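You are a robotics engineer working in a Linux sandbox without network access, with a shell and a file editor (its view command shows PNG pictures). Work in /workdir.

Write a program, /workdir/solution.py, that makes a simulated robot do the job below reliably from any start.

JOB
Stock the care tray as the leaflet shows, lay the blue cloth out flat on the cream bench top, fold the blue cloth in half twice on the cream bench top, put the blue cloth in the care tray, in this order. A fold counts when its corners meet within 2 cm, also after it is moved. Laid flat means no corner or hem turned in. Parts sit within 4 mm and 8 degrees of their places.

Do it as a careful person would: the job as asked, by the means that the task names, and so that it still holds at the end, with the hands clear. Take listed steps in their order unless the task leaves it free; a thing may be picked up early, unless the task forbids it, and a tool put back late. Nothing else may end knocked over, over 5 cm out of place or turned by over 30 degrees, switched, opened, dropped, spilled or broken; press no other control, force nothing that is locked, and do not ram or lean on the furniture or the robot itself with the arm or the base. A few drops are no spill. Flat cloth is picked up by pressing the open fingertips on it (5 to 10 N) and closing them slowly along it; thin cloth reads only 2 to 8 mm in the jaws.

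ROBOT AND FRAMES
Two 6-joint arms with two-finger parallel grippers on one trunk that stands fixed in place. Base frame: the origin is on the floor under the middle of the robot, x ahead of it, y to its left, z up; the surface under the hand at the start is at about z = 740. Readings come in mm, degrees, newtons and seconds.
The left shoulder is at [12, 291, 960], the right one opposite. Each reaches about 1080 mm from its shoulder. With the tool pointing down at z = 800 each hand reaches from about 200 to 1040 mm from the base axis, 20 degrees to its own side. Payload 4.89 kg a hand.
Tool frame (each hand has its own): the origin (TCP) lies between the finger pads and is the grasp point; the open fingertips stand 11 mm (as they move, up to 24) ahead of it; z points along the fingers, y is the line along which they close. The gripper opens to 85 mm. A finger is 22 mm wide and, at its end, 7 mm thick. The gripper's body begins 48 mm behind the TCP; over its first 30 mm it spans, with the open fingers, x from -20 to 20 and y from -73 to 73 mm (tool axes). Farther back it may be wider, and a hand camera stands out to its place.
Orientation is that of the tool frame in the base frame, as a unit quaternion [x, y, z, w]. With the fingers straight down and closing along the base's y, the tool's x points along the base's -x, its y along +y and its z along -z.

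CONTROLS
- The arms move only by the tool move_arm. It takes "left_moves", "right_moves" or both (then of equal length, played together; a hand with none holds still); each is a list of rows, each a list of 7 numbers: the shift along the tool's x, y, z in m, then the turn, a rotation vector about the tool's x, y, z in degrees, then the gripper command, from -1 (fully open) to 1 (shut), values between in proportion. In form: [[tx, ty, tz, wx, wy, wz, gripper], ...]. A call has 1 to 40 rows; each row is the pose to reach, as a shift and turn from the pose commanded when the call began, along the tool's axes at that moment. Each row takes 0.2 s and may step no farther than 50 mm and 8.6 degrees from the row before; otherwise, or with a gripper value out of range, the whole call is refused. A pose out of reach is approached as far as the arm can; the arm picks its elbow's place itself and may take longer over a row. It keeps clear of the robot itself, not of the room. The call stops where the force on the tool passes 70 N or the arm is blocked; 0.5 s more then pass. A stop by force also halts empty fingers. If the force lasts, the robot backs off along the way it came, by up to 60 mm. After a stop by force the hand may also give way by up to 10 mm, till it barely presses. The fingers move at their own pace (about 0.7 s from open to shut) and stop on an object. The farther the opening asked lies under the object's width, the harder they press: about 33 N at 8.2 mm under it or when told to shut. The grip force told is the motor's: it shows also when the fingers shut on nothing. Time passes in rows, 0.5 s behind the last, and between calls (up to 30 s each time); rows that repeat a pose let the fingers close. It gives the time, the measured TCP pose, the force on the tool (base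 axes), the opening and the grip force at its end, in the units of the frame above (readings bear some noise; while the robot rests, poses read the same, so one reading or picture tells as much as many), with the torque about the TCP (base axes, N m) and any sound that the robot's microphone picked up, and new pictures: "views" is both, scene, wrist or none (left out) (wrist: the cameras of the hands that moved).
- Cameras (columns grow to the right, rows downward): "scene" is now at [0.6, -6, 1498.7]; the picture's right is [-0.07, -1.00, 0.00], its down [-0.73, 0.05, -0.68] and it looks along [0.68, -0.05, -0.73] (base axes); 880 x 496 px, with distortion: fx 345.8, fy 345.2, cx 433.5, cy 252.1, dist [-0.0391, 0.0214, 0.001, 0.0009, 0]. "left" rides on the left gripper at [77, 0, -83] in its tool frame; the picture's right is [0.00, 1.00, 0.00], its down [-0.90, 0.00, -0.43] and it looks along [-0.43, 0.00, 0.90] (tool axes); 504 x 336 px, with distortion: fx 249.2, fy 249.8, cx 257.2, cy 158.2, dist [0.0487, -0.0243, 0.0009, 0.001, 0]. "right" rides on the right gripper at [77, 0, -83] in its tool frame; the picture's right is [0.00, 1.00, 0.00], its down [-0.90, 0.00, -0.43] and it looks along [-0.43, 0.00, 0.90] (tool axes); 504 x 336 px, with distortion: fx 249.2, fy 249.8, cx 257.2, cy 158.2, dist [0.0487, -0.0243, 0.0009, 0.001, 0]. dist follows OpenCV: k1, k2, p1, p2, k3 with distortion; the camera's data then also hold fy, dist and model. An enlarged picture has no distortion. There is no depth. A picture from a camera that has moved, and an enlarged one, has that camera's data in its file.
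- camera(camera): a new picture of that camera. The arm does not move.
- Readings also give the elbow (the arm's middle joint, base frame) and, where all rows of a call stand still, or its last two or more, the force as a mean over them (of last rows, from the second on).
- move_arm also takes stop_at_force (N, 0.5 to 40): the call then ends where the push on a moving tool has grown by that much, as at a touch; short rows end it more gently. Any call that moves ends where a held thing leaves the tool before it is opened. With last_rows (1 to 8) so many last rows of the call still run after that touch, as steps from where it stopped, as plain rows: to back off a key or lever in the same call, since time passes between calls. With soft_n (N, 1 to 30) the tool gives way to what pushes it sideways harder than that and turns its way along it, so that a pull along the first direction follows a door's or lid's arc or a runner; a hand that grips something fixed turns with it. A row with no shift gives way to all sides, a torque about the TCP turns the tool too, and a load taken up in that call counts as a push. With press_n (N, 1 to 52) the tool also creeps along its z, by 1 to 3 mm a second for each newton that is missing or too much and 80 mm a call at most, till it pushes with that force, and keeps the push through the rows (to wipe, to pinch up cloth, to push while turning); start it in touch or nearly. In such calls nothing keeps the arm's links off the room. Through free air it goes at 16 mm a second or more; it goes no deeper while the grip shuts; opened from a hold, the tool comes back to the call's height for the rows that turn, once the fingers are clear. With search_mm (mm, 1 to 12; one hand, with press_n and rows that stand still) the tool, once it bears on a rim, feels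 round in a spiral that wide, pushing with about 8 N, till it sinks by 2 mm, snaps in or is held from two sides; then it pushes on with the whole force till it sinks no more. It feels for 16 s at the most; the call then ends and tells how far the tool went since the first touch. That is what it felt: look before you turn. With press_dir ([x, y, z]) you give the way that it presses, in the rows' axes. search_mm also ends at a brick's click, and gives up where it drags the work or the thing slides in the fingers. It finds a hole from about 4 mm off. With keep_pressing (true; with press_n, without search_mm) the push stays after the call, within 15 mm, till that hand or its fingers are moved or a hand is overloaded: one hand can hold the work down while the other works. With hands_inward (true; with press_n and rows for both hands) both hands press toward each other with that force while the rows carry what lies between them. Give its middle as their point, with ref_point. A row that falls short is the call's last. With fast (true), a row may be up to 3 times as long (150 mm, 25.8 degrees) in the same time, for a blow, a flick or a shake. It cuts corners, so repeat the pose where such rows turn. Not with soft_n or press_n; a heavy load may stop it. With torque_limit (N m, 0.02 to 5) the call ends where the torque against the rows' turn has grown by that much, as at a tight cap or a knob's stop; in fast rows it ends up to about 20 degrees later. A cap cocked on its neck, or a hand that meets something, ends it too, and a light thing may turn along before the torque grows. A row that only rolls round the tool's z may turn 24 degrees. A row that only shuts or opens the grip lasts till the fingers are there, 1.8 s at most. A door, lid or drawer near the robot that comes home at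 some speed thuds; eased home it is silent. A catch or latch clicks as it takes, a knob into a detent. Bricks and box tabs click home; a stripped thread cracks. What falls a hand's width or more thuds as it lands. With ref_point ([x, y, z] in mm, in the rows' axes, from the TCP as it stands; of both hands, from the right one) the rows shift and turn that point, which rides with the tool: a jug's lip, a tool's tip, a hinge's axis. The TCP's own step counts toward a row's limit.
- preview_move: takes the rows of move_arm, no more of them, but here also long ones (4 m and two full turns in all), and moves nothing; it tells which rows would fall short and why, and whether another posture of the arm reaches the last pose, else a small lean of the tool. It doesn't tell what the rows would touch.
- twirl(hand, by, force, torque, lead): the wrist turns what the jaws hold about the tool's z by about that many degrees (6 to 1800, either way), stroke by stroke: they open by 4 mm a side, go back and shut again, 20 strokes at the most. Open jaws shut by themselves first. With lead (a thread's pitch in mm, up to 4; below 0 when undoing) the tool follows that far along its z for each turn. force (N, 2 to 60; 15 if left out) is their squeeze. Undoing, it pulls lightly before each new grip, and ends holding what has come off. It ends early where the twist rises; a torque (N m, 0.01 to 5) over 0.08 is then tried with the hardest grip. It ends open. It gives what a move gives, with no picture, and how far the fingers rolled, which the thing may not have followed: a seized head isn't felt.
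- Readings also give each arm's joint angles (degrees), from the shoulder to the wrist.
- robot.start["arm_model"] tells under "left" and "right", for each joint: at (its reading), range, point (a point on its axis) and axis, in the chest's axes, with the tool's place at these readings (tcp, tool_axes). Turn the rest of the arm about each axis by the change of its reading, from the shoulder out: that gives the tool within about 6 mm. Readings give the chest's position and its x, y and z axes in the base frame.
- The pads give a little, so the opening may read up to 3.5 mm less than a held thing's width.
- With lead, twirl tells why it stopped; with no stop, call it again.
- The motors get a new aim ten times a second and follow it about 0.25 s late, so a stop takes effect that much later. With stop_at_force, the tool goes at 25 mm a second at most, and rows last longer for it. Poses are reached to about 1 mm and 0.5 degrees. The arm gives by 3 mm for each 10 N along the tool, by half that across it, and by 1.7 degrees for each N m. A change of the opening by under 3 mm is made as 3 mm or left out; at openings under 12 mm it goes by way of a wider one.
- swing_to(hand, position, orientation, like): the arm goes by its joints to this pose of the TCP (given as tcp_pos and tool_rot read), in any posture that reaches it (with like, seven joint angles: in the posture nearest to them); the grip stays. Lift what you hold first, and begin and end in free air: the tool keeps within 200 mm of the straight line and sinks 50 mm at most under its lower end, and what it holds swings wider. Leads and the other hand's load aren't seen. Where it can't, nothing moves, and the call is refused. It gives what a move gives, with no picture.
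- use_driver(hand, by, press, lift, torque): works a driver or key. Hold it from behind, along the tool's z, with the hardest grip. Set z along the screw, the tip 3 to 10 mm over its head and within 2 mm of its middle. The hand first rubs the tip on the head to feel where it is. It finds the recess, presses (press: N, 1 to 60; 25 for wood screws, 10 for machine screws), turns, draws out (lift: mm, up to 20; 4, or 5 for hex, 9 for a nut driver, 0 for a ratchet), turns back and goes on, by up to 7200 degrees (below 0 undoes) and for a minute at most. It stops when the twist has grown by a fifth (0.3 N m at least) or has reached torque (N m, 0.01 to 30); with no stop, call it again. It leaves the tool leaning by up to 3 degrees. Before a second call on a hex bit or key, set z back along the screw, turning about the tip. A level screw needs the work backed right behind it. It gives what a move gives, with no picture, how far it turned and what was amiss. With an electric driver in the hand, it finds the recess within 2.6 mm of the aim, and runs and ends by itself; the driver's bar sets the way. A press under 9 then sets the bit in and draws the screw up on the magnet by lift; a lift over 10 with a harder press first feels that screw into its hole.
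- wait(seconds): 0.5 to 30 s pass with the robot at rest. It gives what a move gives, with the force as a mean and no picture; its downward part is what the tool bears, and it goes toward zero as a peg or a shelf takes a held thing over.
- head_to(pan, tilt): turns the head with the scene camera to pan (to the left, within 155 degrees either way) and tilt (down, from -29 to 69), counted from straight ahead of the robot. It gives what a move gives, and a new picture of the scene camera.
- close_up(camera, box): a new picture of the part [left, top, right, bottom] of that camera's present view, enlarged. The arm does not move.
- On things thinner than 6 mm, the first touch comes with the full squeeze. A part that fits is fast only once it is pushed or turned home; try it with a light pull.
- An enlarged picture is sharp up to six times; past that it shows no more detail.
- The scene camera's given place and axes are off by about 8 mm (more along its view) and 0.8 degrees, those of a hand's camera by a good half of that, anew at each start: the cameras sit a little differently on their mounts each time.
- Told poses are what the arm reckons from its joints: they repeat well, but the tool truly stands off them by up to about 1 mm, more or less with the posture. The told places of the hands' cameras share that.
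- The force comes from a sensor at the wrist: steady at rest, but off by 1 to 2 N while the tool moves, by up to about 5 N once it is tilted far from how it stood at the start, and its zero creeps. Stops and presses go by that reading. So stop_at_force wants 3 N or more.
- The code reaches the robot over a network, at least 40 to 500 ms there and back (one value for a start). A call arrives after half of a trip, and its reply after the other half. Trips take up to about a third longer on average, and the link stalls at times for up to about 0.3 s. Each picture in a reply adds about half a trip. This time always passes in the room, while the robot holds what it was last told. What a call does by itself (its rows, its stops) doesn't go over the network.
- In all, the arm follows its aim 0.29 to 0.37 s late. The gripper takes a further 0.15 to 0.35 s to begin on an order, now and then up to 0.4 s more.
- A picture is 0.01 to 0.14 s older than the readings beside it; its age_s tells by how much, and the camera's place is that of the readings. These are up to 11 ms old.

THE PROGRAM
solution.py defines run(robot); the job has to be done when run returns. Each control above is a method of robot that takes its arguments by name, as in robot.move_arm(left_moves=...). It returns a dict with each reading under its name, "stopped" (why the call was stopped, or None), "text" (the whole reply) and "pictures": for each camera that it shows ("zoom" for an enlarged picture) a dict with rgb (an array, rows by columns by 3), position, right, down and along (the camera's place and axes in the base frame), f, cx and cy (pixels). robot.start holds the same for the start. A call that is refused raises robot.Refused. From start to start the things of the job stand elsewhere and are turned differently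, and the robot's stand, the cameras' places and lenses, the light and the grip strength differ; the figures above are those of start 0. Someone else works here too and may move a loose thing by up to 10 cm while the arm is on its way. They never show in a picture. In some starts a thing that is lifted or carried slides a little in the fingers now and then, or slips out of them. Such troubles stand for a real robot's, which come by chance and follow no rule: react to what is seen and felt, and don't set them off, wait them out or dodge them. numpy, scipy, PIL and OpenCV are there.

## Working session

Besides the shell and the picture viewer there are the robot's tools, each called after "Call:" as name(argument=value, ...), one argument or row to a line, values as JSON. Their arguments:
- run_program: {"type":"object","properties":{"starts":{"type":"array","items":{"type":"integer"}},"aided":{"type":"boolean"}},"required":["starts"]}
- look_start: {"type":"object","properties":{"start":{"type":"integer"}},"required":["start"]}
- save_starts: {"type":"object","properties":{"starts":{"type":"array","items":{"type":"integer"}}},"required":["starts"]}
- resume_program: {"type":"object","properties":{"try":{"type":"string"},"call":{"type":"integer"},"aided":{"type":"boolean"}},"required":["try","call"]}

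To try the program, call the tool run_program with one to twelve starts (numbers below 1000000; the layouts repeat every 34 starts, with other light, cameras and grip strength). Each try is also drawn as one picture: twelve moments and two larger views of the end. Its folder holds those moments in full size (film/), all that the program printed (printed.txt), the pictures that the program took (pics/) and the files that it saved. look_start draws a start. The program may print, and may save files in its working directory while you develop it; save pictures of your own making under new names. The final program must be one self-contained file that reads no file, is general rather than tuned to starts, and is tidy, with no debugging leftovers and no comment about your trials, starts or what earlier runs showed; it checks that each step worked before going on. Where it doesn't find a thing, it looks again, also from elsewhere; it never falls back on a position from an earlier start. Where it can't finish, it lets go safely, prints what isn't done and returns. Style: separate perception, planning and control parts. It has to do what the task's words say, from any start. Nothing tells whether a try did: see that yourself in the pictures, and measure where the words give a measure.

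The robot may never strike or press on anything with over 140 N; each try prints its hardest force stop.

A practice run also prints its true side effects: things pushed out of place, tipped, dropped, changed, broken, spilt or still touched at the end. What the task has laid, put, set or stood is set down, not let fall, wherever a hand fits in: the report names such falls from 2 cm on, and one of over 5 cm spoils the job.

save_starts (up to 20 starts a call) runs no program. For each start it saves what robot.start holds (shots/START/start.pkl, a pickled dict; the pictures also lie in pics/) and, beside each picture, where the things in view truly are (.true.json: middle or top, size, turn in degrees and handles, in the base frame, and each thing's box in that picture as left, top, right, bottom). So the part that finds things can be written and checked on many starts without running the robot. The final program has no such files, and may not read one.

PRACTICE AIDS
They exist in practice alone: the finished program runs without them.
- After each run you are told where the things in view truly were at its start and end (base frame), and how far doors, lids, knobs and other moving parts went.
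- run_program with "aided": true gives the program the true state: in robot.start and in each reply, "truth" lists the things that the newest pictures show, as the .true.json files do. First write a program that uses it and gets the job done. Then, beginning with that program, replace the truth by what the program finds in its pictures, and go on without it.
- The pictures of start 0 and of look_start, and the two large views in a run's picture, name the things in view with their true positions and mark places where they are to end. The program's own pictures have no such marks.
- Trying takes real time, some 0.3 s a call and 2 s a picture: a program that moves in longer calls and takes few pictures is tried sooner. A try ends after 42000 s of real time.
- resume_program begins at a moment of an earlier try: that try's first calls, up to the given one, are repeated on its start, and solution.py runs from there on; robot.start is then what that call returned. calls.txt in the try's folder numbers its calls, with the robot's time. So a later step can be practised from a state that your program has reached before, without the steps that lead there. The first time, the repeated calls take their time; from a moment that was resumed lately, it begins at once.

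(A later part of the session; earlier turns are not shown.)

```bash
cd /workdir && cat res.sh mk.sh; ls exp; cat src/z_debug.py | head -150
```

```text
#!/bin/bash
# usage: res.sh NAME RUNDIR... : build solution.py for resuming; calibrations of all given runs are embedded
cd /workdir; N=$1; shift
python3 - "$@" > exp/_pre.py <<'P'
import sys,pickle,base64
out=[]
for r in sys.argv[1:]:
    s=int(r.split('_start')[1]); cal=pickle.load(open('runs/%s/cal.pkl'%r,'rb'))
    if len(cal)>3: st=cal[3]
    else:
        st=pickle.load(open('shots/%d/start.pkl'%s,'rb')); st={'arm_model':st['arm_model'],'chest position':st['chest position'],'pictures':{'scene':{'position':st['pictures']['scene']['position']}}}
    out.append((cal[:3],st,cal[4] if len(cal)>4 else False))
print('import base64\nPRE=pickle.loads(base64.b64decode(%r))'%base64.b64encode(pickle.dumps(out)))
print('''
class Proxy:
    def __init__(self, robot, start): self._r, self.start = robot, start
    def __getattr__(self, k): return getattr(self._r, k)
def resumed(robot):
    T = robot.head_to(pan=-5, tilt=48)["truth"]
    c = [t for t in T if t["name"] == "care tray" and "centre" in t][0]
    (mounts, refs, pl), st, stocked = min(PRE, key=lambda e: apart(e[0][2][1][0], c["centre"]) * 0.1 + abs(wrap(e[0][2][1][1] - c["yaw"])))
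    world = World(); control = Control(Proxy(robot, {**robot.start, **st}), world); survey = Survey(control); _N[0] = 1
    control.mounts, survey.references = mounts, refs
    world.bench, world.tray, world.leaflet = Bench(*pl[0]), Tray(at(c["centre"], BENCH_Z), c["yaw"]), Leaflet(*pl[2])
    control.rest(); T = control.call("camera", camera="scene")["truth"]
    for k in LEAFLET_ORDER:
        t = truth(k.name)
        if stocked: world.stocked.append(k)
        elif t: world.items[k] = Item(k, at(t["centre"], BENCH_Z), UP)
    return control, survey
''')
P
cat exp/_pre.py exp/$N.py > exp/_all.py; ./mk.sh _all
#!/bin/bash
cd /workdir; cat src/[a-x]_*.py src/z_debug.py exp/$1.py > solution.py; python3 -c "exec(open('solution.py').read().replace('open(\"log.txt\"','open(\"/dev/null\"'))" && date
_all.py
_pre.py
_x.py
base.py
c1.py
d1.py
d2.py
d3.py
d4.py
d5.py
d_head.py
e1.py
e2.py
e3.py
e4.py
e5.py
e6.py
e7.py
e8.py
events.pkl
f1.py
f2.py
f3.py
f4.py
f5.py
f6.py
f7.py
fall.pkl
fl.py
fl2.py
g1.py
g2.py
i1.py
k1.py
k2.py
kin.py
l1.py
lib.py
lib_spot.py
m1.py
m2.py
mk_cal.py
mk_spot.py
p2.py
p3.py
p4.py
pat1.py
peek.py
r1.py
r2.py
s.py
s1.py
score_1.py
score_2.py
spot.pkl
t_bias.py
t_bump.py
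t_bump2.py
t_cal.py
t_cal2.py
t_corner.py
t_ear.py
t_ear2.py
t_edge.py
t_edge2.py
t_exam.py
t_fall.py
t_fringe.py
t_hang.py
t_knot.py
t_label.py
t_label2.py
t_label3.py
t_label4.py
t_label5.py
t_looks.py
t_map.py
t_meet.py
t_meet2.py
t_meet3.py
t_peer.py
t_peer2.py
t_plan.py
t_plan2.py
t_raise.py
t_right.py
t_sag.py
t_slide.py
t_spot.py
t_spot2.py
t_spot3.py
t_spread.py
t_stages.py
t_tilt.py
t_top.py
t_top2.py
t_top3.py
u1.py
u_head.py
w1.py
w2.py
worlds.pkl
worlds.py
x1.py
xl.py


import traceback, pickle, time
_LOG = open("log.txt", "w")
_C = []
def _fmt(a):
    if isinstance(a, (float, np.floating)): return "%.2f" % a if abs(a) < 10 else "%.1f" % a
    if isinstance(a, np.ndarray): return np.array2string(a, precision=1, suppress_small=True, separator=",", max_line_width=300).replace(" ", "").replace("\n", "")
    if isinstance(a, (tuple, list)): return "(" + " ".join(_fmt(x) for x in a) + ")"
    return str(a)
def note(*a):
    print("%5.0f" % (_C[0].state["clock"] if _C else 0), "#%d" % _N[0], *map(_fmt, a), file=_LOG, flush=True)
_N = [0]
_call = Control.call
def _logged(self, control, **k):
    if not _C: _C.append(self)
    r = _call(self, control, **k); _N[0] += 1
    if r.get("stopped"): note("   STOP", r["stopped"][:150])
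    if "sound" in r.get("text", "") or "thud" in r.get("text", ""): note("   SOUND", [l for l in r["text"].split("\n") if "sound" in l or "thud" in l])
    for t in r.get("truth") or []:
        if "centre" in t and "yaw" in t and (t["name"] == "care tray" or any(t["name"] == k.name for k in LEAFLET_ORDER)):
            h = next((h for h in HANDS if self.loads[h] and self.loads[h].kind.name == t["name"]), None)
            old = _T.get(t["name"]); now = (np.array(t["centre"], float), t["yaw"], h and yaw_of(self.pose(h).R), _N[0]); _T[t["name"]] = now
            if old is None: continue
            if h or old[2] is not None:
                hh = h or _H[0]; _H[0] = hh
                if "touch" not in t["name"]: 
                    d = wrap(now[1] - old[1] - ((yaw_of(self.pose(hh).R) - old[2]) if old[2] is not None else 0))
                    if abs(d) > 1.6: note("ROLL", t["name"], "grip" if old[2] is None else "carry" if h else "seat", d)
            elif norm(now[0] - old[0]) > 1.5 or abs(wrap(now[1] - old[1])) > 1.5: note("BUMP", t["name"], "since", old[3], now[0] - old[0], wrap(now[1] - old[1]))
    return r
_T, _H = {}, [None]
Control.call = _logged
_play = Control.play
def _played(self, paths, openings=None, **o):
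    r = _play(self, paths, openings, **o)
    if "meet the other arm" in self.state["text"]:
        for tag, P in (("now", {h: self.pose(h) for h in HANDS}), ("goal", {h: paths[h][-1] if h in paths else self.pose(h) for h in HANDS})):
            A, B = [self.arms[h].spheres(P[h], self.opening(h)) for h in HANDS]
            D = np.linalg.norm(A[:, None, :3] - B[None, :, :3], axis=2) - A[:, 3:] - B[:, 3]
            note("   MEET", tag, [(round(D.flat[i]), *map(int, np.unravel_index(i, D.shape))) for i in np.argsort(D, axis=None)[:3]], [(P[h].p.round(), P[h].R[:, 2], round(yaw_of(P[h].R))) for h in HANDS], [self.state[h + "_joint angles"] for h in HANDS])
    if r == "fell short": note("   SHORT", {h: _fmt(self.pose(h).p - p[-1].p) for h, p in paths.items()}, [l for l in self.state["text"].split("\n") if not l.startswith(("left_", "right_", "chest", "head", "clock"))])
    return r
Control.play = _played
_travel = Control.travel
def _travelled(self, hand, goal, *a, **k):
    r = _travel(self, hand, goal, *a, **k)
    if r == "no clear way": note("   NOWAY", hand, self.pose(hand).p, goal.p)
    return r
Control.travel = _travelled
def truth(name):
    for t in _C[0].state.get("truth") or []:
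        if t["name"] == name and "centre" in t: return t
_S = [0]
def cloth_truth():
    t = truth("blue cloth")
    if not t: return None
    return t
def show(outline, views):
    _S[0] += 1
    plan = Plan.around(outline.centre, 240, BENCH_Z + 2, 1.0)
    im = np.full(plan.points.shape, np.nan)
    for v in views: im = np.where(np.isnan(im), v.colours(plan.points), im)
    im = np.ascontiguousarray((np.nan_to_num(im) * 1.3).clip(0, 255)[::-1, ::-1, ::-1].astype(np.uint8))
    px = lambda p: (int(479 - plan.cell(p)[1]), int(479 - plan.cell(p)[0]))
    for t in outline.tips:
        cv2.line(im, px(t.point), px(t.point + heading(t.inward) * 16), (0, 255, 255), 1)
        cv2.putText(im, "%d/%d" % (t.angle, t.squareness * 10), px(t.point - heading(t.inward) * 12), 0, 0.5, (0, 0, 0), 1)
    t = cloth_truth(); txt = "%d #%d" % (_S[0], _N[0])
    if t:
        for i, c in enumerate(t["own_corners"]): cv2.circle(im, px(c), 4, (0, 0, 255), 2 if c[2] < 747 else 1)
        txt += " " + str(t.get("lies_open", ""))
        note("TRUE", t.get("lies_open"), np.array(t["own_corners"]))
    if outline.area > 0.78 * 290 ** 2:
        C = outline.corners()
        note("FACT", outline.area / 290 ** 2, t and t["lies_open"], "sides", np.array(side_lengths(C)).round(), "skew", apart(*C[::2]) - apart(*C[1::2]), "blunt", np.array([outline.bluntness(c) for c in C]).round())
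    cv2.putText(im, txt, (4, 26), 0, 0.9, (0, 0, 200), 2)
    cv2.imwrite("cl_%02d.png" % _S[0], im)
    pickle.dump((outline, t), open("cl_%02d.pkl" % _S[0], "wb")) if False else np.save("cl_%02d.npy" % _S[0], outline.points)
def hang(): pass
def own():
    t = truth("blue cloth"); return np.array(t["own_corners"], float) if t else None
def drawn(before, firsts):
    if before is None: return
    _C[0].look("left"); now = own()
    if now is None: return
    f = Placed((firsts["left"].p + firsts["right"].p) / 2, bearing(firsts["left"].p - firsts["right"].p) - 90)
    note("drawn", f.local(before)[:, :2].round(), "du", (f.local(now) - f.local(before))[:, 0].round())
def hung():
    c = _C[0]
    if c.state.get("truth") is None: return
    m = (c.pose("left").p + c.pose("right").p) / 2; c.look_closely("scene", m - UP * 70, 170)
    if own() is not None: note("PIC", _N[0], "hang", Placed(m, bearing(c.pose("left").p - m) - 90).local(own()).round())
def report(tag, frame, outline):
    C = own(); Q, miss = outline.quadrangle(); K = outline.corners(); k = int(np.argmax([(Q[i] + Q[(i + 1) % 4]) @ frame.axes[0] for i in range(4)]))
    sil = ("sil", np.roll(side_lengths(Q), -k).round(), np.roll(side_lengths(K), -k).round(), miss.max())
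    if C is None: return note("GAP", tag, *sil)
    L = frame.local(C); D = np.linalg.norm(C[:, None] - C[None], axis=2)
    pairs = sorted((D[i, j], i, j) for i in range(4) for j in range(i))
    if pairs[2][0] > 100:
        out = []
        for d, i, j in sorted(pairs[:2], key=lambda p: -L[p[1], 1]):
            lo, hi = sorted((i, j), key=lambda k: C[k, 2]); out.append((round(d), (L[hi] - L[lo]).round()))
        note("GAP", tag, out, *sil)
    else:
        o = np.argsort(C[:, 2], kind="stable"); note("GAP", tag, round(D.max()), o, (L[o] - L[o[0]])[1:].round(), *sil)
    pickle.dump((tag, frame.centre, frame.yaw, outline.points, C), open("gap_%02d.pkl" % _S[0], "wb"))
def save_cal(robot, control, survey):
    w, st = control.world, robot.start
    pickle.dump((control.mounts, survey.references, [(t.centre, t.yaw) for t in (w.bench, w.tray, w.leaflet)],
                 {"arm_model": st["arm_model"], "chest position": st["chest position"], "pictures": {"scene": {"position": st["pictures"]["scene"]["position"]}}}, bool(w.stocked)), open("cal.pkl", "wb"))
def bl(fresh=False):
    if _C[0].state.get("truth") is None: return None
    if fresh: _C[0].look("left")
    o = own(); return None if o is None else _C[0].world.bench.local(o).round()
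_PK = [0]
def report_peer(f, o, v, corner):
    _PK[0] += 1; C = own(); k = f.steps_done; c = CloseCorner(v, f.survey.reference(v), corner); t = None
    pickle.dump((k, corner.centre, corner.yaw, C, f.survey.reference(v), v.rgb.astype(np.uint8), {a: b for a, b in vars(v).items() if a not in ("rgb", "unhidden", "told")}), open("peer_%02d.pkl" % _PK[0], "wb"))
    if C is not None:
        i = np.argsort(np.linalg.norm(C - corner.centre, axis=1)); C = C[i[:(1, 2, 4, 4)[k]]]; D = C[:, None] - C[None]
        t = (int(i[0]), round(C[0, 2] - 740)) if k == 0 else (round(np.linalg.norm(D[..., :2], axis=2).max()), round(np.linalg.norm(D, axis=2).max()))
    note("PEER%d" % k, t, round(c.spread() if k else c.height(o)), "FALLBACK" if v is o.view else "")
```

```bash
cd /workdir && sed -n 1,140p src/g_arms.py; cat exp/mk_cal.py; cat exp/w1.py; cat exp/r2.py
```

```text
# ======================================================================================
# Planning
# ======================================================================================

CAMERA_ON_TOOL = np.array([77.0, 0.0, -83.0])
FULL_OPENING = 85.0


def fingertip_lead(opening):
    """How far the fingertips stand ahead of the TCP."""
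    return 24.0 - 13.0 * (opening / FULL_OPENING) ** 2.3


def hand_spheres(opening):
    """Fingers, gripper body and camera as spheres (x, y, z, radius) in the tool's frame."""
    half, tip = opening / 2, fingertip_lead(opening)
    spheres = [(0, 0, z, 39) for z in (-95, -130, -165)] + [(0, 0, -70, 24), (45, 0, -100, 17), (77, 0, -90, 25)]
    spheres += [(-36, 0, z, 17) for z in (-85, -115)]
    for side in (-1, 1):
        spheres += [(x, side * (half + 4), z, 5) for x in (-6, 6) for z in (tip - 5, tip - 15)]
        spheres += [(0, side * (half + 10), tip - 30, 12), (0, side * (half + 14), tip - 48, 16),
                    (0, side * (38 + half * 0.38), -62, 20)]
    return np.array(spheres, float)


class Arm:
    """Reach and bulk of one arm, with its elbow up."""
    UPPER, FORE, OFFSET, WRIST, TOOL = 425.0, 392.0, 134.0, 100.0, 242.0
    CLOSEST, ROLL, NOD, SWING = 205.0, 171.0, 169.0, 70.0

    def __init__(self, hand, start):
        self.hand, self.side = hand, 1.0 if hand == "left" else -1.0
        self.base = np.array(start["chest position"], float) + start["arm_model"][hand]["point"][0]

    def facing(self, pose):
        """Bearing of the plane in which the arm bends."""
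        reach = pose.p - self.TOOL * pose.R[:, 2] - self.base
        return bearing(reach) + self.side * math.degrees(math.asin(self.OFFSET / max(apart(reach, (0, 0)), 135.0)))

    def _wrist(self, pose):
        outward = heading(self.facing(pose))
        normal = np.array([-outward[1], outward[0], 0.0])
        link = unit(cross(pose.R[:, 2], normal))
        centre = pose.p - self.TOOL * pose.R[:, 2]
        knuckle = centre - self.WRIST * link - self.base
        return outward, -self.side * normal, link, centre, knuckle @ outward, knuckle[2]

    def _bend(self, out, up):
        """How far the upper arm and the forearm rise over the level, in radians."""
        stretch = min(max(math.hypot(out, up), 40.0), self.UPPER + self.FORE - 1e-6)
        return tuple(math.atan2(up, out) + way * math.acos((near ** 2 + stretch ** 2 - far ** 2) / (2 * near * stretch))
                     for way, near, far in ((1, self.UPPER, self.FORE), (-1, self.FORE, self.UPPER)))

    def slack(self, pose):
        """Room left to the ends of the arm's range, in mm; negative out of reach."""
        outward, inward, link, centre, out, up = self._wrist(pose)
        stretch = math.hypot(out, up)
        roll = math.degrees(math.acos(min(max(-link @ pose.R[:, 0], -1.0), 1.0)))
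        nod = math.degrees(math.atan2(link[2], link @ outward) - self._bend(out, up)[1])
        swing = math.degrees(math.asin(min(abs(pose.R[:, 2] @ inward), 1.0)))
        return min(self.UPPER + self.FORE - stretch, stretch - self.CLOSEST, apart(centre, self.base) - 180.0,
                   5.0 * min(self.ROLL - roll, self.NOD - nod, self.SWING - swing))

    def spheres(self, pose, opening):
        outward, inward, link, centre, out, up = self._wrist(pose)
        rise = self._bend(out, up)[0]
        elbow = self.base + self.UPPER * (math.cos(rise) * outward + math.sin(rise) * UP)
        end = self.base + out * outward + up * UP
        knuckle = centre - self.WRIST * link
        links = ((self.base + 152 * inward, elbow + 152 * inward, 6, 65), (elbow + 160 * inward, elbow, 3, (92, 62, 62)),
                 (elbow, end, 8, 46), (end - 15 * inward, knuckle, 4, 44), (knuckle - 15 * link, centre, 3, 44),
                 (centre - 15 * pose.R[:, 2], centre + 50 * pose.R[:, 2], 2, 44))
        parts = [np.column_stack([first + np.outer(np.arange(count) / (count - 1), last - first), np.full(count, radius)])
                 for first, last, count, radius in links]
        hand = hand_spheres(opening)
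        hand[:, :3] = pose.p + hand[:, :3] @ pose.R.T
        return np.vstack(parts + [hand])

    def own_gap(self, pose):
        """From the hand to the upper arm and the forearm, and from the arm to the plate that it stands on."""
        spheres = self.spheres(pose, FULL_OPENING)
        plate = Placed(self.base, 0).box_distance(spheres[9:, :3], (-500, -1100, -900), (109, 1100, -158))
        return min(gap_between(spheres[:15], spheres[26:]) - 3, (plate - spheres[9:, 3]).min())

    def _lean_and_yaw(self, pose):
        axis = cross(-UP, pose.R[:, 2])
        lean = unit(axis) * math.degrees(math.atan2(norm(axis), -pose.R[2, 2]))
        facing = self.facing(pose)
        return lean, facing + wrap(yaw_of(rotation(-lean) @ pose.R) - facing)

    def steps_between(self, first, last, pace):
        (lean, yaw), (last_lean, last_yaw) = self._lean_and_yaw(first), self._lean_and_yaw(last)
        turn = math.hypot(norm(last_lean - lean), last_yaw - yaw)
        return max(1, math.ceil(norm(last.p - first.p) / pace), math.ceil(turn / 7.5))

    def between(self, first, last, count):
        """count poses up to the last one, rolling the way round that the wrist allows."""
        (lean, yaw), (last_lean, last_yaw) = self._lean_and_yaw(first), self._lean_and_yaw(last)
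        return [Pose(first.p + t * (last.p - first.p),
                     rotation(lean + t * (last_lean - lean)) @ tool_axes(yaw + t * (last_yaw - yaw)))
                for t in np.arange(1, count + 1) / count]

    def reaching(self, yaw, place, slack=15.0, most=36):
        """The pose with this yaw that leans outward no more than it has to; place gives the TCP for the axes."""
        upright = tool_axes(yaw)
        outward = bearing(place(upright) - self.base)
        for lean in range(0, most + 1, 3):
            axes = leaned(upright, outward, lean)
            pose = Pose(place(axes), axes)
            if self.slack(pose) >= slack:
                return pose
        return None

    def viewpoint(self, target, distance, yaw, sight=(-12.0, 0.0), most=36):
        """A pose from which the hand's camera sees the target; sight: angles from the tool's z to its x and y."""
        ray = unit([math.tan(math.radians(sight[0])), math.tan(math.radians(sight[1])), 1.0])
        return self.reaching(yaw, lambda axes: target - axes @ (ray * distance + CAMERA_ON_TOOL), most=most)

    def rest(self):
        """Out of the way, and out of the scene camera's sight of the bench."""
        return Pose(np.array([400.0, self.side * 520.0, 1060.0]), tool_axes(0))


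def gap_between(spheres, others):
    distances = np.linalg.norm(spheres[:, None, :3] - others[None, :, :3], axis=2)
    return float((distances - spheres[:, 3:] - others[:, 3]).min())


def item_spheres(item):
    kind = item.kind
    heights = np.linspace(kind.radius, kind.height - kind.radius, 4)
    return np.column_stack([item.foot + heights[:, None] * item.axis, [kind.radius * 1.25] * 4])


def item_distance(item, points):
    along = (points - item.foot) @ item.axis
    radial = np.linalg.norm(points - item.foot - along[..., None] * item.axis, axis=-1)
    distances = []
import sys,pickle; RUN='runs/'+sys.argv[1]; __name__='m'
exec(open('/workdir/exp/t_cal.py').read())
vs=views_of(RUN); whole=load(vs[0][0],'scene'); bench=find_bench(whole); refs={'scene':bench_colour(whole)}
rough=spot_tray(whole,bench,refs['scene']); close=load(vs[0][1],'scene')
s,tray=max((match_holes(close,Tray(rough.centre,rough.yaw+t),LEAFLET_ORDER,25,7) for t in(0,180)),key=lambda m:m[0])
V=[load(b,c) for a,b,c in vs[1:-1]]; G=[match_holes(v,tray,LEAFLET_ORDER,90,5)[1] for v in V]
for a,b,c in vs[1:-1]:
    v=load(a,c)
    if c not in refs or v.eye[2]>1190: refs[c]=bench_colour(v)
T,m,_=fit_tray(V,G,LEAFLET_ORDER,{c:np.zeros(6) for c in('scene','left','right')},['left','right'])
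c=load(vs[-1][1],'scene'); m=fit_tray([c],[match_holes(c,tray,LEAFLET_ORDER,25,4)[1]],LEAFLET_ORDER,m,['scene'],T)[1]
whole=load(vs[-1][0],'scene'); whole.remount(m['scene']); bench=find_bench(whole); leaf=find_leaflet(whole,bench,refs['scene'])
st=pickle.load(open('shots/%s/start.pkl'%RUN.split('start')[1],'rb')); st={'arm_model':st['arm_model'],'chest position':st['chest position'],'pictures':{'scene':{'position':st['pictures']['scene']['position']}}}
pickle.dump((m,refs,[(t.centre,t.yaw) for t in(bench,T,leaf)],st,True),open(RUN+'/cal.pkl','wb')); print(T.centre,T.yaw,bench.centre)
_look = ClothHandling.look
def _timed(self, *a):
    if self.control.state["clock"] > 1700: raise Trouble("practice time cap")
    return _look(self, *a)
ClothHandling.look = _timed
def run(robot):
    world = World(); control = Control(robot, world); survey = Survey(control)
    try:
        survey.first_look()
        pickle.dump((control.mounts, survey.references), open("cal.pkl", "wb"))
        survey.find_items(); st = Stocking(control, survey)
        n = int(abs(world.tray.centre[1])) % 2
        for kind in (LEAFLET_ORDER[0::2] if n else LEAFLET_ORDER[1::2]):
            item = world.items.get(kind) or survey.search(kind, None)
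            plans = plan_grasps(control.arms, world, item, item.foot); g = plans[0]; hand = g.hand
            control.rest([OTHER[hand]]); st.inspect(hand, kind)
            if st.take_upright(world.items[kind], g):
                places = world.roomy_places(item.foot, kind); rng = np.random.default_rng(int(item.foot[0]))
                place = places[rng.integers(min(6, len(places)))] if kind.radius != 10.5 else world.tray.compartment()
                axes = tool_axes(g.yaw + rng.uniform(-60, 60), 50)
                control.lift([hand], 60)
                note("drop", kind.name, control.travel(hand, st.holding_over(hand, place + UP * (kind.radius + 12), axes)))
                st.last_seen[kind] = place; st.let_go(hand, kind)
        note("KNOCKED")
        for kind in LEAFLET_ORDER:
            if kind not in world.items: survey.search(kind, st.last_seen.get(kind))
        for kind in LEAFLET_ORDER:
            note("DONE", kind.name, any(st.attempt(kind) for _ in range(9)))
        control.rest(); control.look_closely("scene", world.tray.centre, 200)
    except Exception:
        note(traceback.format_exc())
```

Call:
save_starts(
  starts=[150,151,153],
)

```text
shots/150: start.pkl, pics/000_scene.true.json, pics/000_right.true.json, pics/000_left.true.json
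shots/151: start.pkl, pics/000_scene.true.json, pics/000_right.true.json, pics/000_left.true.json
shots/153: start.pkl, pics/000_scene.true.json, pics/000_right.true.json, pics/000_left.true.json
```

```bash
cd /workdir && cat src/j_fold_plans.py; for s in 150 151 153; do python3 exp/mk_cal.py 102_start$s; done; cat exp/x1.py; cat exp/l1.py
```

```text
# The cloth is folded from the bench's front edge, where a hem that overhangs can be clasped by its two faces.
OVERHANG, EDGE_GAP, CLASP_INSET, PARTING = 16.0, 1.2, 14.0, 16.0
CLOSING = np.linspace(65.0, 0.0, 14)
# The way of a hem that is folded over: how far along and how high it is, as shares of its whole way, and the shares
# of the fingers' first and last tilt.
ARCH = ((0, 0, 1, 0), (0, 0.025, 1, 0), (0.12, 0.18, 0.6, 0), (0.3, 0.35, 0.2, 0),
        (0.5, 0.42, 0, 0.5), (0.75, 0.26, 0, 1), (0.94, 0.06, 0, 1), (1, 0, 0, 1))
# The way up with the folded cloth: how far in and how high the fingertips are, and the share of their first tilt.
ASCENT = ((0, 0, 1), (0, 7, 1), (25, 50, 0.6), (75, 115, 0.1))
# Ways down into the tray: how far before the end and how high the fingertips are, and the share of their last tilt.
# The first draws the cloth over the tray's rim, which pulls all its layers taut; the second needs less room.
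OVER_THE_RIM = ((215, 140, 2), (150, 90, 1.3), (100, 70, 1), (65, 50, 1), (35, 26, 1), (20, 15, 1), (0, 13, 1))
WITHIN_THE_RIM = ((136, 134, 0), (114, 112, 0.2), (76, 84, 0.7), (41, 50, 1), (27, 29, 1), (16, 14, 1), (0, 13, 1))
DESCENT = len(OVER_THE_RIM)
# The way of the opened fingers that brush a hem out of their grip: toward its edge, and up.
LEAVING = ((PARTING / 2, 0), (14, 6), (27, 9), (27, 60))

# How a hand clasps a hem: by how much its fingers point aside, on which side its camera is,
# and by how much its fingers point down.
Clasp = namedtuple("Clasp", "skew camera tilt")
# A frame that the fingertips pass, with its u toward the cloth; and how much of its first tilt and of its last one
# the hand has there, counted from upright.
Pass = namedtuple("Pass", "frame first last")
# The poses of the open hand on its way under the hem, of the hand while it shuts, of the hand with the cloth, and of
# the hand that has let go; or all these by hand.
Clasping = namedtuple("Clasping", "cost coming closing going leaving")


def clasp_pose(frame, clasp, opening=0.0):
    """The fingertips on the frame's v, with their lowest edge at its height."""
    along, side = heading(frame.yaw + clasp.skew), clasp.camera * heading(frame.yaw + clasp.skew + 90)
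    turn, aside = rotation(frame.axes[1] * clasp.tilt), math.sin(math.radians(clasp.skew))
    tip = frame.point(0, 10 * aside, (opening / 2 + 7) * abs(turn[2, 2]))
    return Pose(tip - turn @ (fingertip_lead(opening) * along + 11 * abs(aside) * frame.axes[0]),
                turn @ np.column_stack([side, cross(along, side), along]))


def under_hem(frame, clasp, opening, shift=(0, 0, 0)):
    """The open hand with its lower finger where it is in the clasp, or shifted from there in the frame's axes."""
    shut, upward = clasp_pose(frame, clasp), rotation(frame.axes[1] * clasp.tilt) @ UP
    return Pose(shut.p + shut.R[:, 2] * (fingertip_lead(0) - fingertip_lead(opening)) + upward * opening / 2 + shift @ frame.axes,
                shut.R)


def scooping(frame, clasp):
    """The open hand comes down before the hem, reaches under it, and raises it along its arc on the lower finger."""
    shifts = ((-28, 0, 20), (-24, 0, -20), (0, 0, -31), (0, 0, -20), (-7, 0, -7), (-7, 0, 1), (0, 0, 0))
    return ([clasp_pose(Placed(frame.point(70, 0, 150), frame.yaw), clasp._replace(tilt=85))]
            + [under_hem(frame, clasp, CLOSING[0], shift) for shift in shifts])


def clasp_ways(arm, world, passes, last_tilts, leaving):
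    """The ways for one hand to clasp the hem at the first pass and take it through the others."""
    ways = []
    for skew, camera in itertools.product(range(-50, 51, 10), (1, -1)):
        for tilt in (26, 33, 40, 46, 52):
            clasp = Clasp(skew, camera, tilt)
            coming, shut = scooping(passes[0].frame, clasp), clasp_pose(passes[0].frame, clasp)
            if (all(arm.slack(pose) > 3 for pose in coming + [shut]) and min(map(arm.own_gap, coming[2:4] + [shut])) > 4
                    and not world.shuns(coming[0]) and not world.shuns(shut)):
                break
        else:
            continue
        for rank, last in enumerate(last_tilts):
            going = [clasp_pose(each.frame, clasp._replace(tilt=90 + each.first * (tilt - 90) + each.last * (last - 90)))
                     for each in passes]
            gone = [clasp_pose(frame, clasp._replace(tilt=last), PARTING) for frame in leaving]
            if (all(arm.slack(pose) > 8 for pose in gone + going[1:])
                    and all(world.clearance(arm.spheres(pose, PARTING)) > 4 for pose in gone + going[:0:-1])):
                closing = [under_hem(passes[0].frame, clasp, opening) for opening in CLOSING]
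                ways.append(Clasping(0.03 * (tilt - 26) ** 2 + 0.04 * skew ** 2 + 5 * rank, coming, closing, going, gone))
                break
    return ways


def plan_clasping(arms, world, passes, last_tilts, way):
    """The best way for both hands to clasp a hem and take it through their passes, or None.

    way: 1 if the opened fingers are to brush the hem down along the last pass's u, -1 if against it."""
    ways = []
    for hand in HANDS:
        end = passes[hand][-1].frame
        leaving = [Placed(end.point(way * u, 0, height), end.yaw) for u, height in LEAVING]
        ways.append(clasp_ways(arms[hand], world, passes[hand], last_tilts, leaving))
    for pair in sorted(itertools.product(*ways), key=lambda pair: pair[0].cost + pair[1].cost):
        costs, coming, closing, going, gone = (dict(zip(HANDS, each)) for each in zip(*pair))
        spheres = [arms[hand].spheres(coming[hand][-1], CLOSING[0]) for hand in HANDS]
        if (gap_between(*spheres) > 12 and min(map(world.clearance, spheres)) > 3
                and clear_way(arms, world, {hand: coming[hand] + going[hand] + gone[hand] for hand in HANDS})):
            return Clasping(sum(costs.values()), coming, closing, going, gone)
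    return None


def clasp_places(bench, corners):
    """By hand: the frame of its clasp, and the near and the far corner of its side.

    corners: anticlockwise from the near left one."""
    return {hand: (Placed(bench.point(-EDGE_GAP, bench.local(near)[1] - side * CLASP_INSET, -2), bench.yaw), near, far)
            for hand, side, near, far in (("left", 1, corners[0], corners[3]), ("right", -1, corners[1], corners[2]))}


def plan_fold(arms, world, corners):
    """The best way to lay the near corners on the far ones, or None."""
    passes, yaw = {}, bearing(corners[3] - corners[2]) - 90
    for hand, (start, near, far) in clasp_places(world.bench, corners).items():
        depth, inset, _ = -start.local(near)
        way, turn = Placed(far, yaw).point(-depth - 1.5, inset, 9) - start.centre, wrap(yaw - start.yaw)
        passes[hand] = [Pass(Placed(start.centre + share * way + UP * height * norm(way), start.yaw + share * turn), first, last)
                        for share, height, first, last in ARCH]
    return plan_clasping(arms, world, passes, (105, 90, 78), 1)


def plan_stowing(arms, world, corners):
    """The best way to lift the folded cloth by its near side and lay it into the compartment, or None."""
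    places, tray = clasp_places(world.bench, corners), world.tray
    start = Placed(np.mean([frame.centre for frame, _, _ in places.values()], 0), world.bench.yaw)
    turns = sorted((wrap(tray.yaw + quarter - start.yaw) for quarter in (0, 90, 180, 270)), key=abs)[:3]
    for turn, descent, aside in itertools.product(turns, (OVER_THE_RIM, WITHIN_THE_RIM), (0, 9, -9, 18, -18)):
        end = Placed(Placed(tray.compartment(), start.yaw + turn).point(-46, aside), start.yaw + turn)
        first, last = start.point(95, 0, 2), end.point(descent[0][0], 0, -Tray.FLOOR)
        if tray.local(last)[0] > Tray.BLOCK_FROM:
            continue
        crossed = world.distance(np.linspace(first, last, 12) + UP * 120).min() < 70
        over = [(Placed(first + share * (last - first) + UP * (275 if crossed else 200), start.yaw + share * turn),
                 0, share * descent[0][2]) for share in np.linspace(0, 1, 2 + int(abs(turn) // 15))]
        up = [(Placed(start.point(u, 0, height), start.yaw), share, 0) for u, height, share in ASCENT]
        down = [(Placed(end.point(u, 0, height), end.yaw), 0, share) for u, height, share in descent]
        passes = {hand: [Pass(Placed(frame.point(*start.local(places[hand][0].centre)), frame.yaw), *tilts)
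                         for frame, *tilts in up + over + down] for hand in HANDS}
        plan = plan_clasping(arms, world, passes, (78, 90, 100), -1)
        if plan:
            return plan._replace(cost=plan.cost + abs(aside) + 0.3 * abs(turn) + 60 * (descent is WITHIN_THE_RIM))
    return None


def lane_corners(bench, across, width, length):
    return np.array([bench.point(u - OVERHANG, across + side * width / 2)
                     for u, side in ((0, 1), (0, -1), (length, -1), (length, 1))])


def plan_lanes(arms, world, near, width, length, planner):
    """Places along the front edge where a cloth of this size can overhang for the planner's move, the best first."""
    bench, lanes = world.bench, []
    present, tray = bench.local(near)[1], bench.local(world.tray.centre)[1]
    for across in tray + np.sign(present - tray) * np.arange(0, 700, 12):
        corners = lane_corners(bench, across, width, length)
        margin = things_margin(world, np.linspace(corners, np.roll(corners, 1, 0), 8)).min()
        if len(lanes) == 4 or margin > 150 or bench.inset(corners[2:]).min() < 5:
            break
        plan = margin > 14 and planner(arms, world, corners)
        if plan:
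            lanes.append((plan.cost + 0.6 * max(40 - margin, 0), across))
    return [across for _, across in sorted(lanes)]


def pin_ways(arm, points, turns):
    """Costs and poses for shut fingertips that go through the points while they turn with the cloth."""
    ways, far = [], int(np.argmax([apart(point, arm.base) for point in points]))
    for aside, pitch in itertools.product((0, 45, -45, 90, -90), (0, 10, 20, 30)):
        yaw = bearing(points[far] - arm.base) + aside - turns[far]
        poses = [air_pose(arm, point, tool_axes(yaw + turn, pitch), 12) for point, turn in zip(points, turns)]
        if all(poses):
            ways.append((max(strain(arm, pose) for pose in poses) + abs(lean_of(poses[-1]) - lean_of(poses[0])), poses))
    return ways


def plan_pinning(arms, world, tracks, turns):
    """The cost and the stations for two fingertips that follow one of the pairs of tracks, each given with its cost."""
    options = []
    for cost, pair in tracks:
        for order in (pair, pair[::-1]):
            ways = [pin_ways(arms[hand], points, turns) for hand, points in zip(HANDS, order)]
            options += [(cost + left[0] + right[0], {"left": left[1], "right": right[1]})
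                        for left, right in itertools.product(*ways)]
    return cheapest(arms, world, options)


def pin_places(corners):
    axes = Placed(corners[0], bearing(corners[0] - corners[1]) - 90).axes
    return corners + ((39, -20, 0), (39, 20, 0), (-21, 21, 0), (-21, -21, 0)) @ axes


def plan_shift(arms, world, corners, across):
    """A pinning that slides and turns the cloth till its first side lies along the front edge, or None."""
    hem = Placed((corners[0] + corners[1]) / 2, bearing(corners[0] - corners[1]) - 90)
    first, turn = Placed(corners.mean(0), hem.yaw), wrap(world.bench.yaw - hem.yaw)
    way = Placed(world.bench.point(12, across), world.bench.yaw).point(*hem.local(first.centre)) - first.centre
    shares, shape = np.linspace(0, 1, 2 + int(abs(turn) // 10)), first.local(corners)
    away = unit(at(first.centre - world.tray.centre))
    for detour in (0, 25, 50, 80):
        frames = [Placed(first.centre + share * way + away * detour * math.sin(math.pi * share), first.yaw + share * turn)
                  for share in shares]
        for frame in frames[1:-1]:
            frame.centre += world.bench.axes[0] * max(0, 6 - world.bench.local(frame.centre + shape @ frame.axes)[:, 0].min())
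        if all(things_margin(world, frame.centre + shape @ frame.axes).min() > 12 for frame in frames[1:-1]):
            break
    tracks = [[frame.point(*pin) for frame in frames] for pin in first.local(pin_places(corners))]
    pushed = max(way @ first.axes[0], 0)
    return plan_pinning(arms, world, ((2 * abs(turn) + 2 * pushed, tracks[:2]), (20 + 10 * (turn < 0), tracks[1::2]),
                                      (20 + 10 * (turn > 0), tracks[::2])), shares * turn)


def plan_pull(arms, world, corners, overhang=OVERHANG):
    """A pinning that pulls the first side straight out over the front edge, or None."""
    inward, pulls = world.bench.axes[0], world.bench.local(corners[:2])[:, 0] + overhang + 2.5
    pins = pin_places(corners)[:2] + (overhang - OVERHANG) * inward
    return plan_pinning(arms, world, [(0, [[pin, pin - pull * inward] for pin, pull in zip(pins, pulls)])], (0, 0))


def plan_draw_back(arms, world, corners, length):
    """A pinning that draws the cloth away from the front edge by its far side, or None."""
    tracks = [[pin, pin + length * world.bench.axes[0]] for pin in pin_places(corners)[2:]]
    return plan_pinning(arms, world, [(0, tracks)], (0, 0))
[ 662.3 -263.3  740. ] 264.0431072911722 [ 482. -102.  740.]
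[615.  206.8 740. ] 81.10112656108474 [430. 349. 740.]
[709.9 -68.  740. ] 264.1727209821661 [531.4  99.  740. ]
def run(robot):
    try:
        c, survey = resumed(robot); f = Folding(c, survey)
        o = f.look(400, 4); edge_look(f); b = f.world.bench; report("fold1", b, o); note("at", bl())
        to_edge(f, o, 12); o = f.look(400, 4); report("shifted", b, o)
        turn_over(f, o); o = f.look(300, 6); report("fold2", b, o)
        turn_round(f, o, 1, 18); o = f.look(300, 6); report("turned", b, o); side_pic(f, "droop")
    except Exception:
        note(traceback.format_exc())
def run(robot):
  try:
    world = World(); control = Control(robot, world); survey = Survey(control); s = Stocking(control, survey)
    survey.first_look(); survey.find_items(); save_cal(robot, control, survey)
    for kind in LEAFLET_ORDER[:3]:
        if kind not in world.items: print("missing"); continue
        plans = plan_grasps(control.arms, world, world.items[kind], world.tray.hole(kind, Tray.FLOOR))
        hand = plans[0].hand; control.rest([OTHER[hand]]); s.inspect(hand, kind)
  except Exception: print(traceback.format_exc())
```

```bash
cd /workdir && cat src/f_cloth.py
```

```text
def blueness(view, reference, points):
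    """About 1 where the view shows the cloth's colour at the points, about 0 elsewhere, NaN out of sight."""
    shade = shades(view.colours(points), reference)
    return np.minimum((shade[..., 2] - shade[..., 1]) / 0.76, shade[..., 2] / 0.3)


def largest_part(mask):
    labels, count = ndimage.label(mask)
    return labels == 1 + np.argmax(np.bincount(labels.ravel())[1:]) if count else mask


def spot_cloth(view, reference, bench):
    """Points of the bench top that the cloth covers in a view from afar."""
    corners = [bench.point(u, v) for u in (-20, BENCH_DEPTH) for v in (-BENCH_WIDTH / 2, BENCH_WIDTH / 2)]
    plan = Plan(np.min(corners, 0), np.max(corners, 0), BENCH_Z + 10, 5.0)
    blue = (np.nan_to_num(blueness(view, reference, plan.points)) > 0.55) & (bench.inset(plan.points) > 0)
    points = plan.points[largest_part(ndimage.binary_opening(blue))]
    return points if len(points) > 150 else None


# A corner that lacks this much of its tip is turned in, and so is a hem if the side next to it lacks that much.
SMALLEST_EAR, NARROWEST_TUCK = 8.0, 10.0
# The most by which a creased cloth that lies flat may seem narrower than it is.
WIDEST_LEEWAY = 5.0
# A corner whose tip stands higher than this would be turned in by a clasp.
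HIGHEST_TIP = 8.0
# Corners meet if they are seen no farther apart than this.
WIDEST_SPREAD = 18.0
# A layer that hangs loose from the folded cloth makes its lower edge sag by more than this.
DEEPEST_SAG = 15.0
# A place to pinch, with the bearing from there into the cloth.
Pinch = namedtuple("Pinch", "point inward")
# A point of the outline: its index there, its angle, and how much it is like a corner that lies flat (0 to 1).
Tip = namedtuple("Tip", "point inward index angle squareness")


class Outline:
    """The cloth as seen from above: points 1 mm apart, running anticlockwise, with the closest view of it."""

    def __init__(self, plan, blue, view):
        mask = ndimage.binary_fill_holes(largest_part(ndimage.binary_opening(np.nan_to_num(blue) > 0.5)))
        self.area, self.view = float(mask.sum()) * plan.step ** 2, view
        self.whole = self.area > 4000 and not (ndimage.binary_dilation(mask, iterations=5) & np.isnan(blue)).any()
        if self.area > 500:
            self.centre = plan.points[mask].mean(0)
            border = max(cv2.findContours(mask.astype(np.uint8), cv2.RETR_EXTERNAL, cv2.CHAIN_APPROX_NONE)[0], key=len)
            points = plan.place(ndimage.gaussian_filter1d(border[:, 0, ::-1].astype(float), 1.0, axis=0, mode="wrap"))
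            if np.cross(points - self.centre, np.roll(points, -1, 0) - self.centre)[:, 2].sum() < 0:
                points = points[::-1]
            runs = np.cumsum(np.linalg.norm(points - np.roll(points, 1, 0), axis=1))
            self.points = np.column_stack([np.interp(np.arange(runs[-1]), runs, each, period=runs[-1]) for each in points.T])
            self.tips = self._tips()

    def run(self, first, count):
        return self.points[(first + np.arange(min(count, 0), max(count, 0))) % len(self.points)]

    def _tips(self):
        ahead, behind = (np.roll(self.points, shift, 0) - self.points for shift in (-25, 25))
        angles = np.degrees(np.arctan2(np.cross(ahead, behind)[:, 2], (ahead * behind).sum(1))) % 360
        tips = []
        for index in np.flatnonzero((angles == ndimage.minimum_filter1d(angles, 41, mode="wrap")) & (angles < 148)):
            point = self.points[index]
            legs = [self.run(index + 8 * way, 70 * way) for way in (1, -1)]
            lines = [fit_line(leg) for leg in legs]
            ways = [way * np.sign(way @ (middle - point)) for middle, way in lines]
            angle = (bearing(ways[1]) - bearing(ways[0])) % 360
            bent = max(abs(np.cross(np.vstack([leg, point]) - middle, way)[:, 2]).max()
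                       for leg, (middle, way) in zip(legs, lines))
            squareness = math.exp(-0.5 * ((angle - 90) / 12) ** 2 - 0.5 * (bent / 5) ** 2)
            tips.append(Tip(point, bearing(ahead[index]) + angles[index] / 2, int(index), float(angles[index]), squareness))
        return tips

    def edge(self, index):
        """Any point of the outline, as a tip."""
        points = self.run(index - 15, 31)
        return Tip(points[15], bearing(points[-1] - points[0]) + 90, index % len(self.points), 180.0, 0.0)

    def bulge(self, first, last):
        """How far the outline strays from the straight line, on its way from one tip to another."""
        points = self.run(first.index, (last.index - first.index) % len(self.points))
        return float(abs(np.cross(points - first.point, unit(last.point - first.point))[:, 2]).max())

    def quadrangle(self):
        """The corners of the four lines that fit the outline, anticlockwise, and the outline's distances from them."""
        box = cv2.boxPoints(cv2.minAreaRect(self.points[:, :2].astype(np.float32)))
        corners = sorted((at(corner, self.centre[2]) for corner in box), key=lambda corner: bearing(corner - self.centre))
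        for _ in range(3):
            sides = np.array([side_distance(self.points, corners[i], corners[(i + 1) % 4]) for i in range(4)])
            lines = []
            for i in range(4):
                own = self.points[sides.argmin(0) == i]
                lines.append(fit_line(own, 3.0) if len(own) > 10 else (corners[i], unit(corners[(i + 1) % 4] - corners[i])))
            corners = [meeting(lines[i - 1], lines[i]) for i in range(4)]
        return np.array(corners), np.min([side_distance(self.points, corners[i - 1], corners[i]) for i in range(4)], 0)

    def index_of(self, point):
        return int(np.argmin(np.linalg.norm(self.points - point, axis=1)))

    def nearest(self, point):
        return self.points[self.index_of(point)]

    def corners(self):
        """Its four corners, anticlockwise, on the bench top; of a corner that is turned in, the middle of the crease."""
        corners = []
        for corner in self.quadrangle()[0]:
            outermost, nearest = self.points[np.argmax(self.points @ unit(corner - self.centre))], self.nearest(corner)
            corners.append(at(nearest if apart(nearest, corner) > 7 and (corner - outermost) @ (corner - self.centre) > 0
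                              else outermost, BENCH_Z))
        return np.array(corners)

    def whole_corner(self, corner):
        """Where the hems beside a corner meet."""
        index = self.index_of(corner)
        for skipped in (24, 45):
            hems = [fit_line(self.run(index + skipped * way, 40 * way)) for way in (1, -1)]
            if abs(hems[0][1] @ hems[1][1]) < 0.45:
                break
        return at(meeting(*hems), BENCH_Z)

    def bluntness(self, corner):
        """How much is missing of the tip at a corner."""
        tip = self.whole_corner(corner)
        return apart(self.nearest(tip), tip) * np.sign((tip - corner) @ at(corner - self.centre))

    def is_open(self):
        """Whether it shows four corners, so that smoothing can do the rest."""
        corners = self.corners()
        return (self.area > 0.82 * CLOTH_SIDE ** 2 and min(side_lengths(corners)) > 0.8 * CLOTH_SIDE
                and max(map(self.bluntness, corners)) < 50)

    def is_flat(self, leeway=0.0):
        """Whether it is the whole square, with no corner or hem turned in."""
        corners = self.corners()
        return (self.area > (CLOTH_SIDE - 1.5 - leeway) ** 2 and min(side_lengths(corners)) > CLOTH_SIDE - 5 - 2 * leeway
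                and abs(apart(*corners[::2]) - apart(*corners[1::2])) < 14 + 6 * leeway
                and max(map(self.bluntness, corners)) < max(SMALLEST_EAR, 2.6 * leeway))

    def tuck(self, second_guess):
        """How much is missing where a corner or a hem is turned in, and the sides that it belongs to."""
        corners = self.corners()
        ear, index = max((self.bluntness(corner), index) for index, corner in enumerate(corners))
        if ear >= SMALLEST_EAR:
            return ear, (index, index - 1)
        length, index = min((length, index) for index, length in enumerate(side_lengths(corners)))
        at_its_start = apart(corners[index], corners[index - 2]) < apart(corners[index - 1], corners[index - 3])
        hem = index - 1 if at_its_start != second_guess else index + 1
        return CLOTH_SIDE - length, (hem,) if CLOTH_SIDE - length > NARROWEST_TUCK else ()

    def corner_toward(self, way):
        """The corner that points most nearly toward a bearing, as a frame whose u points out of it."""
        corners = self.quadrangle()[0]
        corners = np.roll(corners, -np.argmax(corners @ heading(way)), 0)
        return Placed(corners[0], bearing(unit(corners[0] - corners[1]) + unit(corners[0] - corners[3])))

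    def is_oblong(self, width, length, leeway):
        """Whether it has the shape of the cloth folded to this size."""
        sides = np.array(side_lengths(self.quadrangle()[0]))
        excess = min((np.roll(sides, first) - (width, length) * 2 for first in (0, 1)), key=norm)
        return -16 < excess.min() and excess.max() < leeway and 0.93 < self.area / (width * length) < 1.14

    def agrees(self, views, references):
        """Whether the views show the cloth just inside this outline and none just outside it."""
        points = self.points[::5]
        outward = np.cross(np.roll(points, -2, 0) - np.roll(points, 2, 0), UP)
        outward *= 9 / np.linalg.norm(outward, axis=1, keepdims=True)
        wrong, seen = 0, 0
        for view, reference in zip(views, references):
            shown = view.shows(points - outward) & view.shows(points + outward)
            bare = likeness(shades(view.colours(points - outward), reference), "bench") > 0.1
            wrong += (shown & (bare | (blueness(view, reference, points + outward) > 0.7))).sum()
            seen += shown.sum()
        note("agrees", wrong, seen)
        return wrong <= 0.3 * seen


class CloseCorner:
    """A corner of the cloth, seen closely from a little beyond it."""

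    def __init__(self, view, reference, frame):
        square, steps = Placed(frame.centre, frame.yaw - 45), np.arange(-42, 16, 0.25)
        self.view, self.frame = view, frame
        self.points = square.centre + steps[:, None, None] * square.axes[0] + steps[:, None] * square.axes[1]
        blue = np.nan_to_num(blueness(view, reference, self.points)) > 0.45
        self.cloth = ndimage.binary_fill_holes(largest_part(ndimage.binary_opening(blue, iterations=2)))

    def outermost(self, mask, turn=0):
        points = self.points[mask] if mask.any() else self.points[0, :1]
        return points[np.argmax(points @ heading(self.frame.yaw + turn))]

    def height(self, outline):
        """How high the tip stands, by how far from here the outline shows it."""
        tips = self.frame.local(self.outermost(self.cloth))[0], self.frame.local(outline.points)[:, 0].max()
        eyes = self.frame.local(np.array([self.view.eye, outline.view.eye]))
        slopes = (tips - eyes[:, 0]) / eyes[:, 2]
        return (tips[1] - tips[0]) / max(slopes[1] - slopes[0], 0.3)

    def hems(self):
        """Where the shading of the cloth changes sharply along a line."""
        inner = ndimage.binary_erosion(self.cloth, iterations=4, border_value=1)
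        nearest = ndimage.distance_transform_edt(~inner, return_indices=True)[1]
        shading = np.nan_to_num(tones(self.view.colours(self.points) @ (0.2, 0.4, 0.4)))
        shading = np.where(inner, shading, ndimage.uniform_filter(shading[tuple(nearest)], 5))
        across, along = np.mgrid[-20:21, -20:21]
        steps = np.zeros(shading.shape)
        for x, y, _ in map(heading, range(0, 180, 10)):
            u, v = (x * across + y * along) / 1.3, (x * along - y * across) / 8
            steps = np.maximum(steps, abs(cv2.filter2D(shading, -1, u * np.exp(-0.5 * (u * u + v * v)))))
        grain = np.median(steps[inner]) if inner.any() else 0.0
        return (steps > 2.4 * grain) & (steps > 0.4 * ndimage.maximum_filter(steps, 13))

    def top_layer(self):
        labels = ndimage.label(ndimage.distance_transform_edt(self.cloth & ~self.hems()) > 6)[0]
        counts = np.bincount(labels[:50, :50].ravel(), minlength=2)
        return ndimage.binary_dilation(labels == 1 + np.argmax(counts[1:]), np.ones((3, 3)), iterations=8) & self.cloth

    def spread(self):
        """How far apart the tips of the layers are seen."""
        tips = [self.outermost(self.cloth, turn) for turn in (-30, 30)] + [self.outermost(self.top_layer())]
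        return max(side_lengths(np.array(tips)))


def corners_from(outline, side):
    """The outline's corners, beginning with those of the side that faces a bearing."""
    corners = outline.corners()
    facings = [bearing(last - first) - 90 for first, last in zip(corners, np.roll(corners, -1, 0))]
    return np.roll(corners, -np.argmin(abs(wrap(np.array(facings) - side))), 0)


def side_lengths(corners):
    return [apart(first, last) for first, last in zip(corners, np.roll(corners, -1, 0))]


def fit_line(points, tolerance=None):
    """A point of the best line and its direction; with a tolerance, points farther off count less."""
    weights = np.ones(len(points))
    for _ in range(4 if tolerance else 1):
        middle = weights @ points / weights.sum()
        way = np.linalg.svd((points - middle) * np.sqrt(weights)[:, None], full_matrices=False)[2][0]
        weights = 1 / (1 + (np.cross(points - middle, way)[:, 2] / (tolerance or 1)) ** 2) ** 2
    return middle, way


def meeting(first, second):
    return first[0] + first[1] * cross(second[0] - first[0], second[1])[2] / (cross(first[1], second[1])[2] or 1e-6)


def side_distance(points, first, last):
    share = np.clip((points - first) @ (last - first) / max(norm(last - first) ** 2, 1e-6), 0, 1)
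    return np.linalg.norm(points - first - share[:, None] * (last - first), axis=1)


def see_cloth(views, references, near, bench, z=BENCH_Z + 2):
    """The cloth's outline from views that may each show a part of it; the first view that shows a place counts."""
    plan = Plan.around(near, 380, z, 1.0)
    blue = np.full(plan.points.shape[:2], np.nan)
    for view, reference in zip(views, references):
        seen = blueness(view, reference, plan.points)
        seen[~(view.shows(plan.points))] = np.nan
        blue = np.where(np.isnan(blue), seen, blue)
    blue[bench.inset(plan.points) < -40] = 0
    return Outline(plan, blue, views[0])


def corner_drift(view, reference, corner, outward):
    """How far a corner of the cloth, which points toward a bearing, has moved. Nothing if it is not in plain sight."""
    plan = Plan.around(corner, 28, BENCH_Z + 2, 0.5)
    blue = np.nan_to_num(blueness(view, reference, plan.points)) > 0.5
    points = plan.points[largest_part(ndimage.binary_opening(blue, iterations=3))]
    if len(points) > 200:
        tip = points[np.argmax(points @ heading(outward))]
        if apart(tip, corner) < 22 and view.shows(ring(tip, 5, 8)[0]).all():
            return at(tip - corner)
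    return np.zeros(3)


def sag_of(view, reference, frame):
    """How far from straight the lower edge is of the folded cloth that hangs from the frame's v; 0 if it is not in sight."""
    across, depths = np.arange(-99.0, 100, 3), np.arange(40.0, 240, 2)
    points = frame.centre + across[:, None, None] * frame.axes[1] - depths[:, None] * UP
    cloth = largest_part((np.nan_to_num(blueness(view, reference, points)) > 0.5) & view.shows(points))
    lengths = (cloth * depths).max(1)
    hidden = (~view.shows(points) & (abs(depths - lengths[:, None]) < 10)).any(1)
    seen = ndimage.binary_erosion(lengths > 60, iterations=3) & ~hidden
    if seen.sum() < 20 or abs(heading(bearing(frame.centre - view.eye)) @ frame.axes[0]) < 0.6:
        return 0.0
    sags = (lengths - np.polyval(np.polyfit(across[seen], lengths[seen], 1), across))[seen]
    return sags.max() - np.percentile(sags, 8)
```

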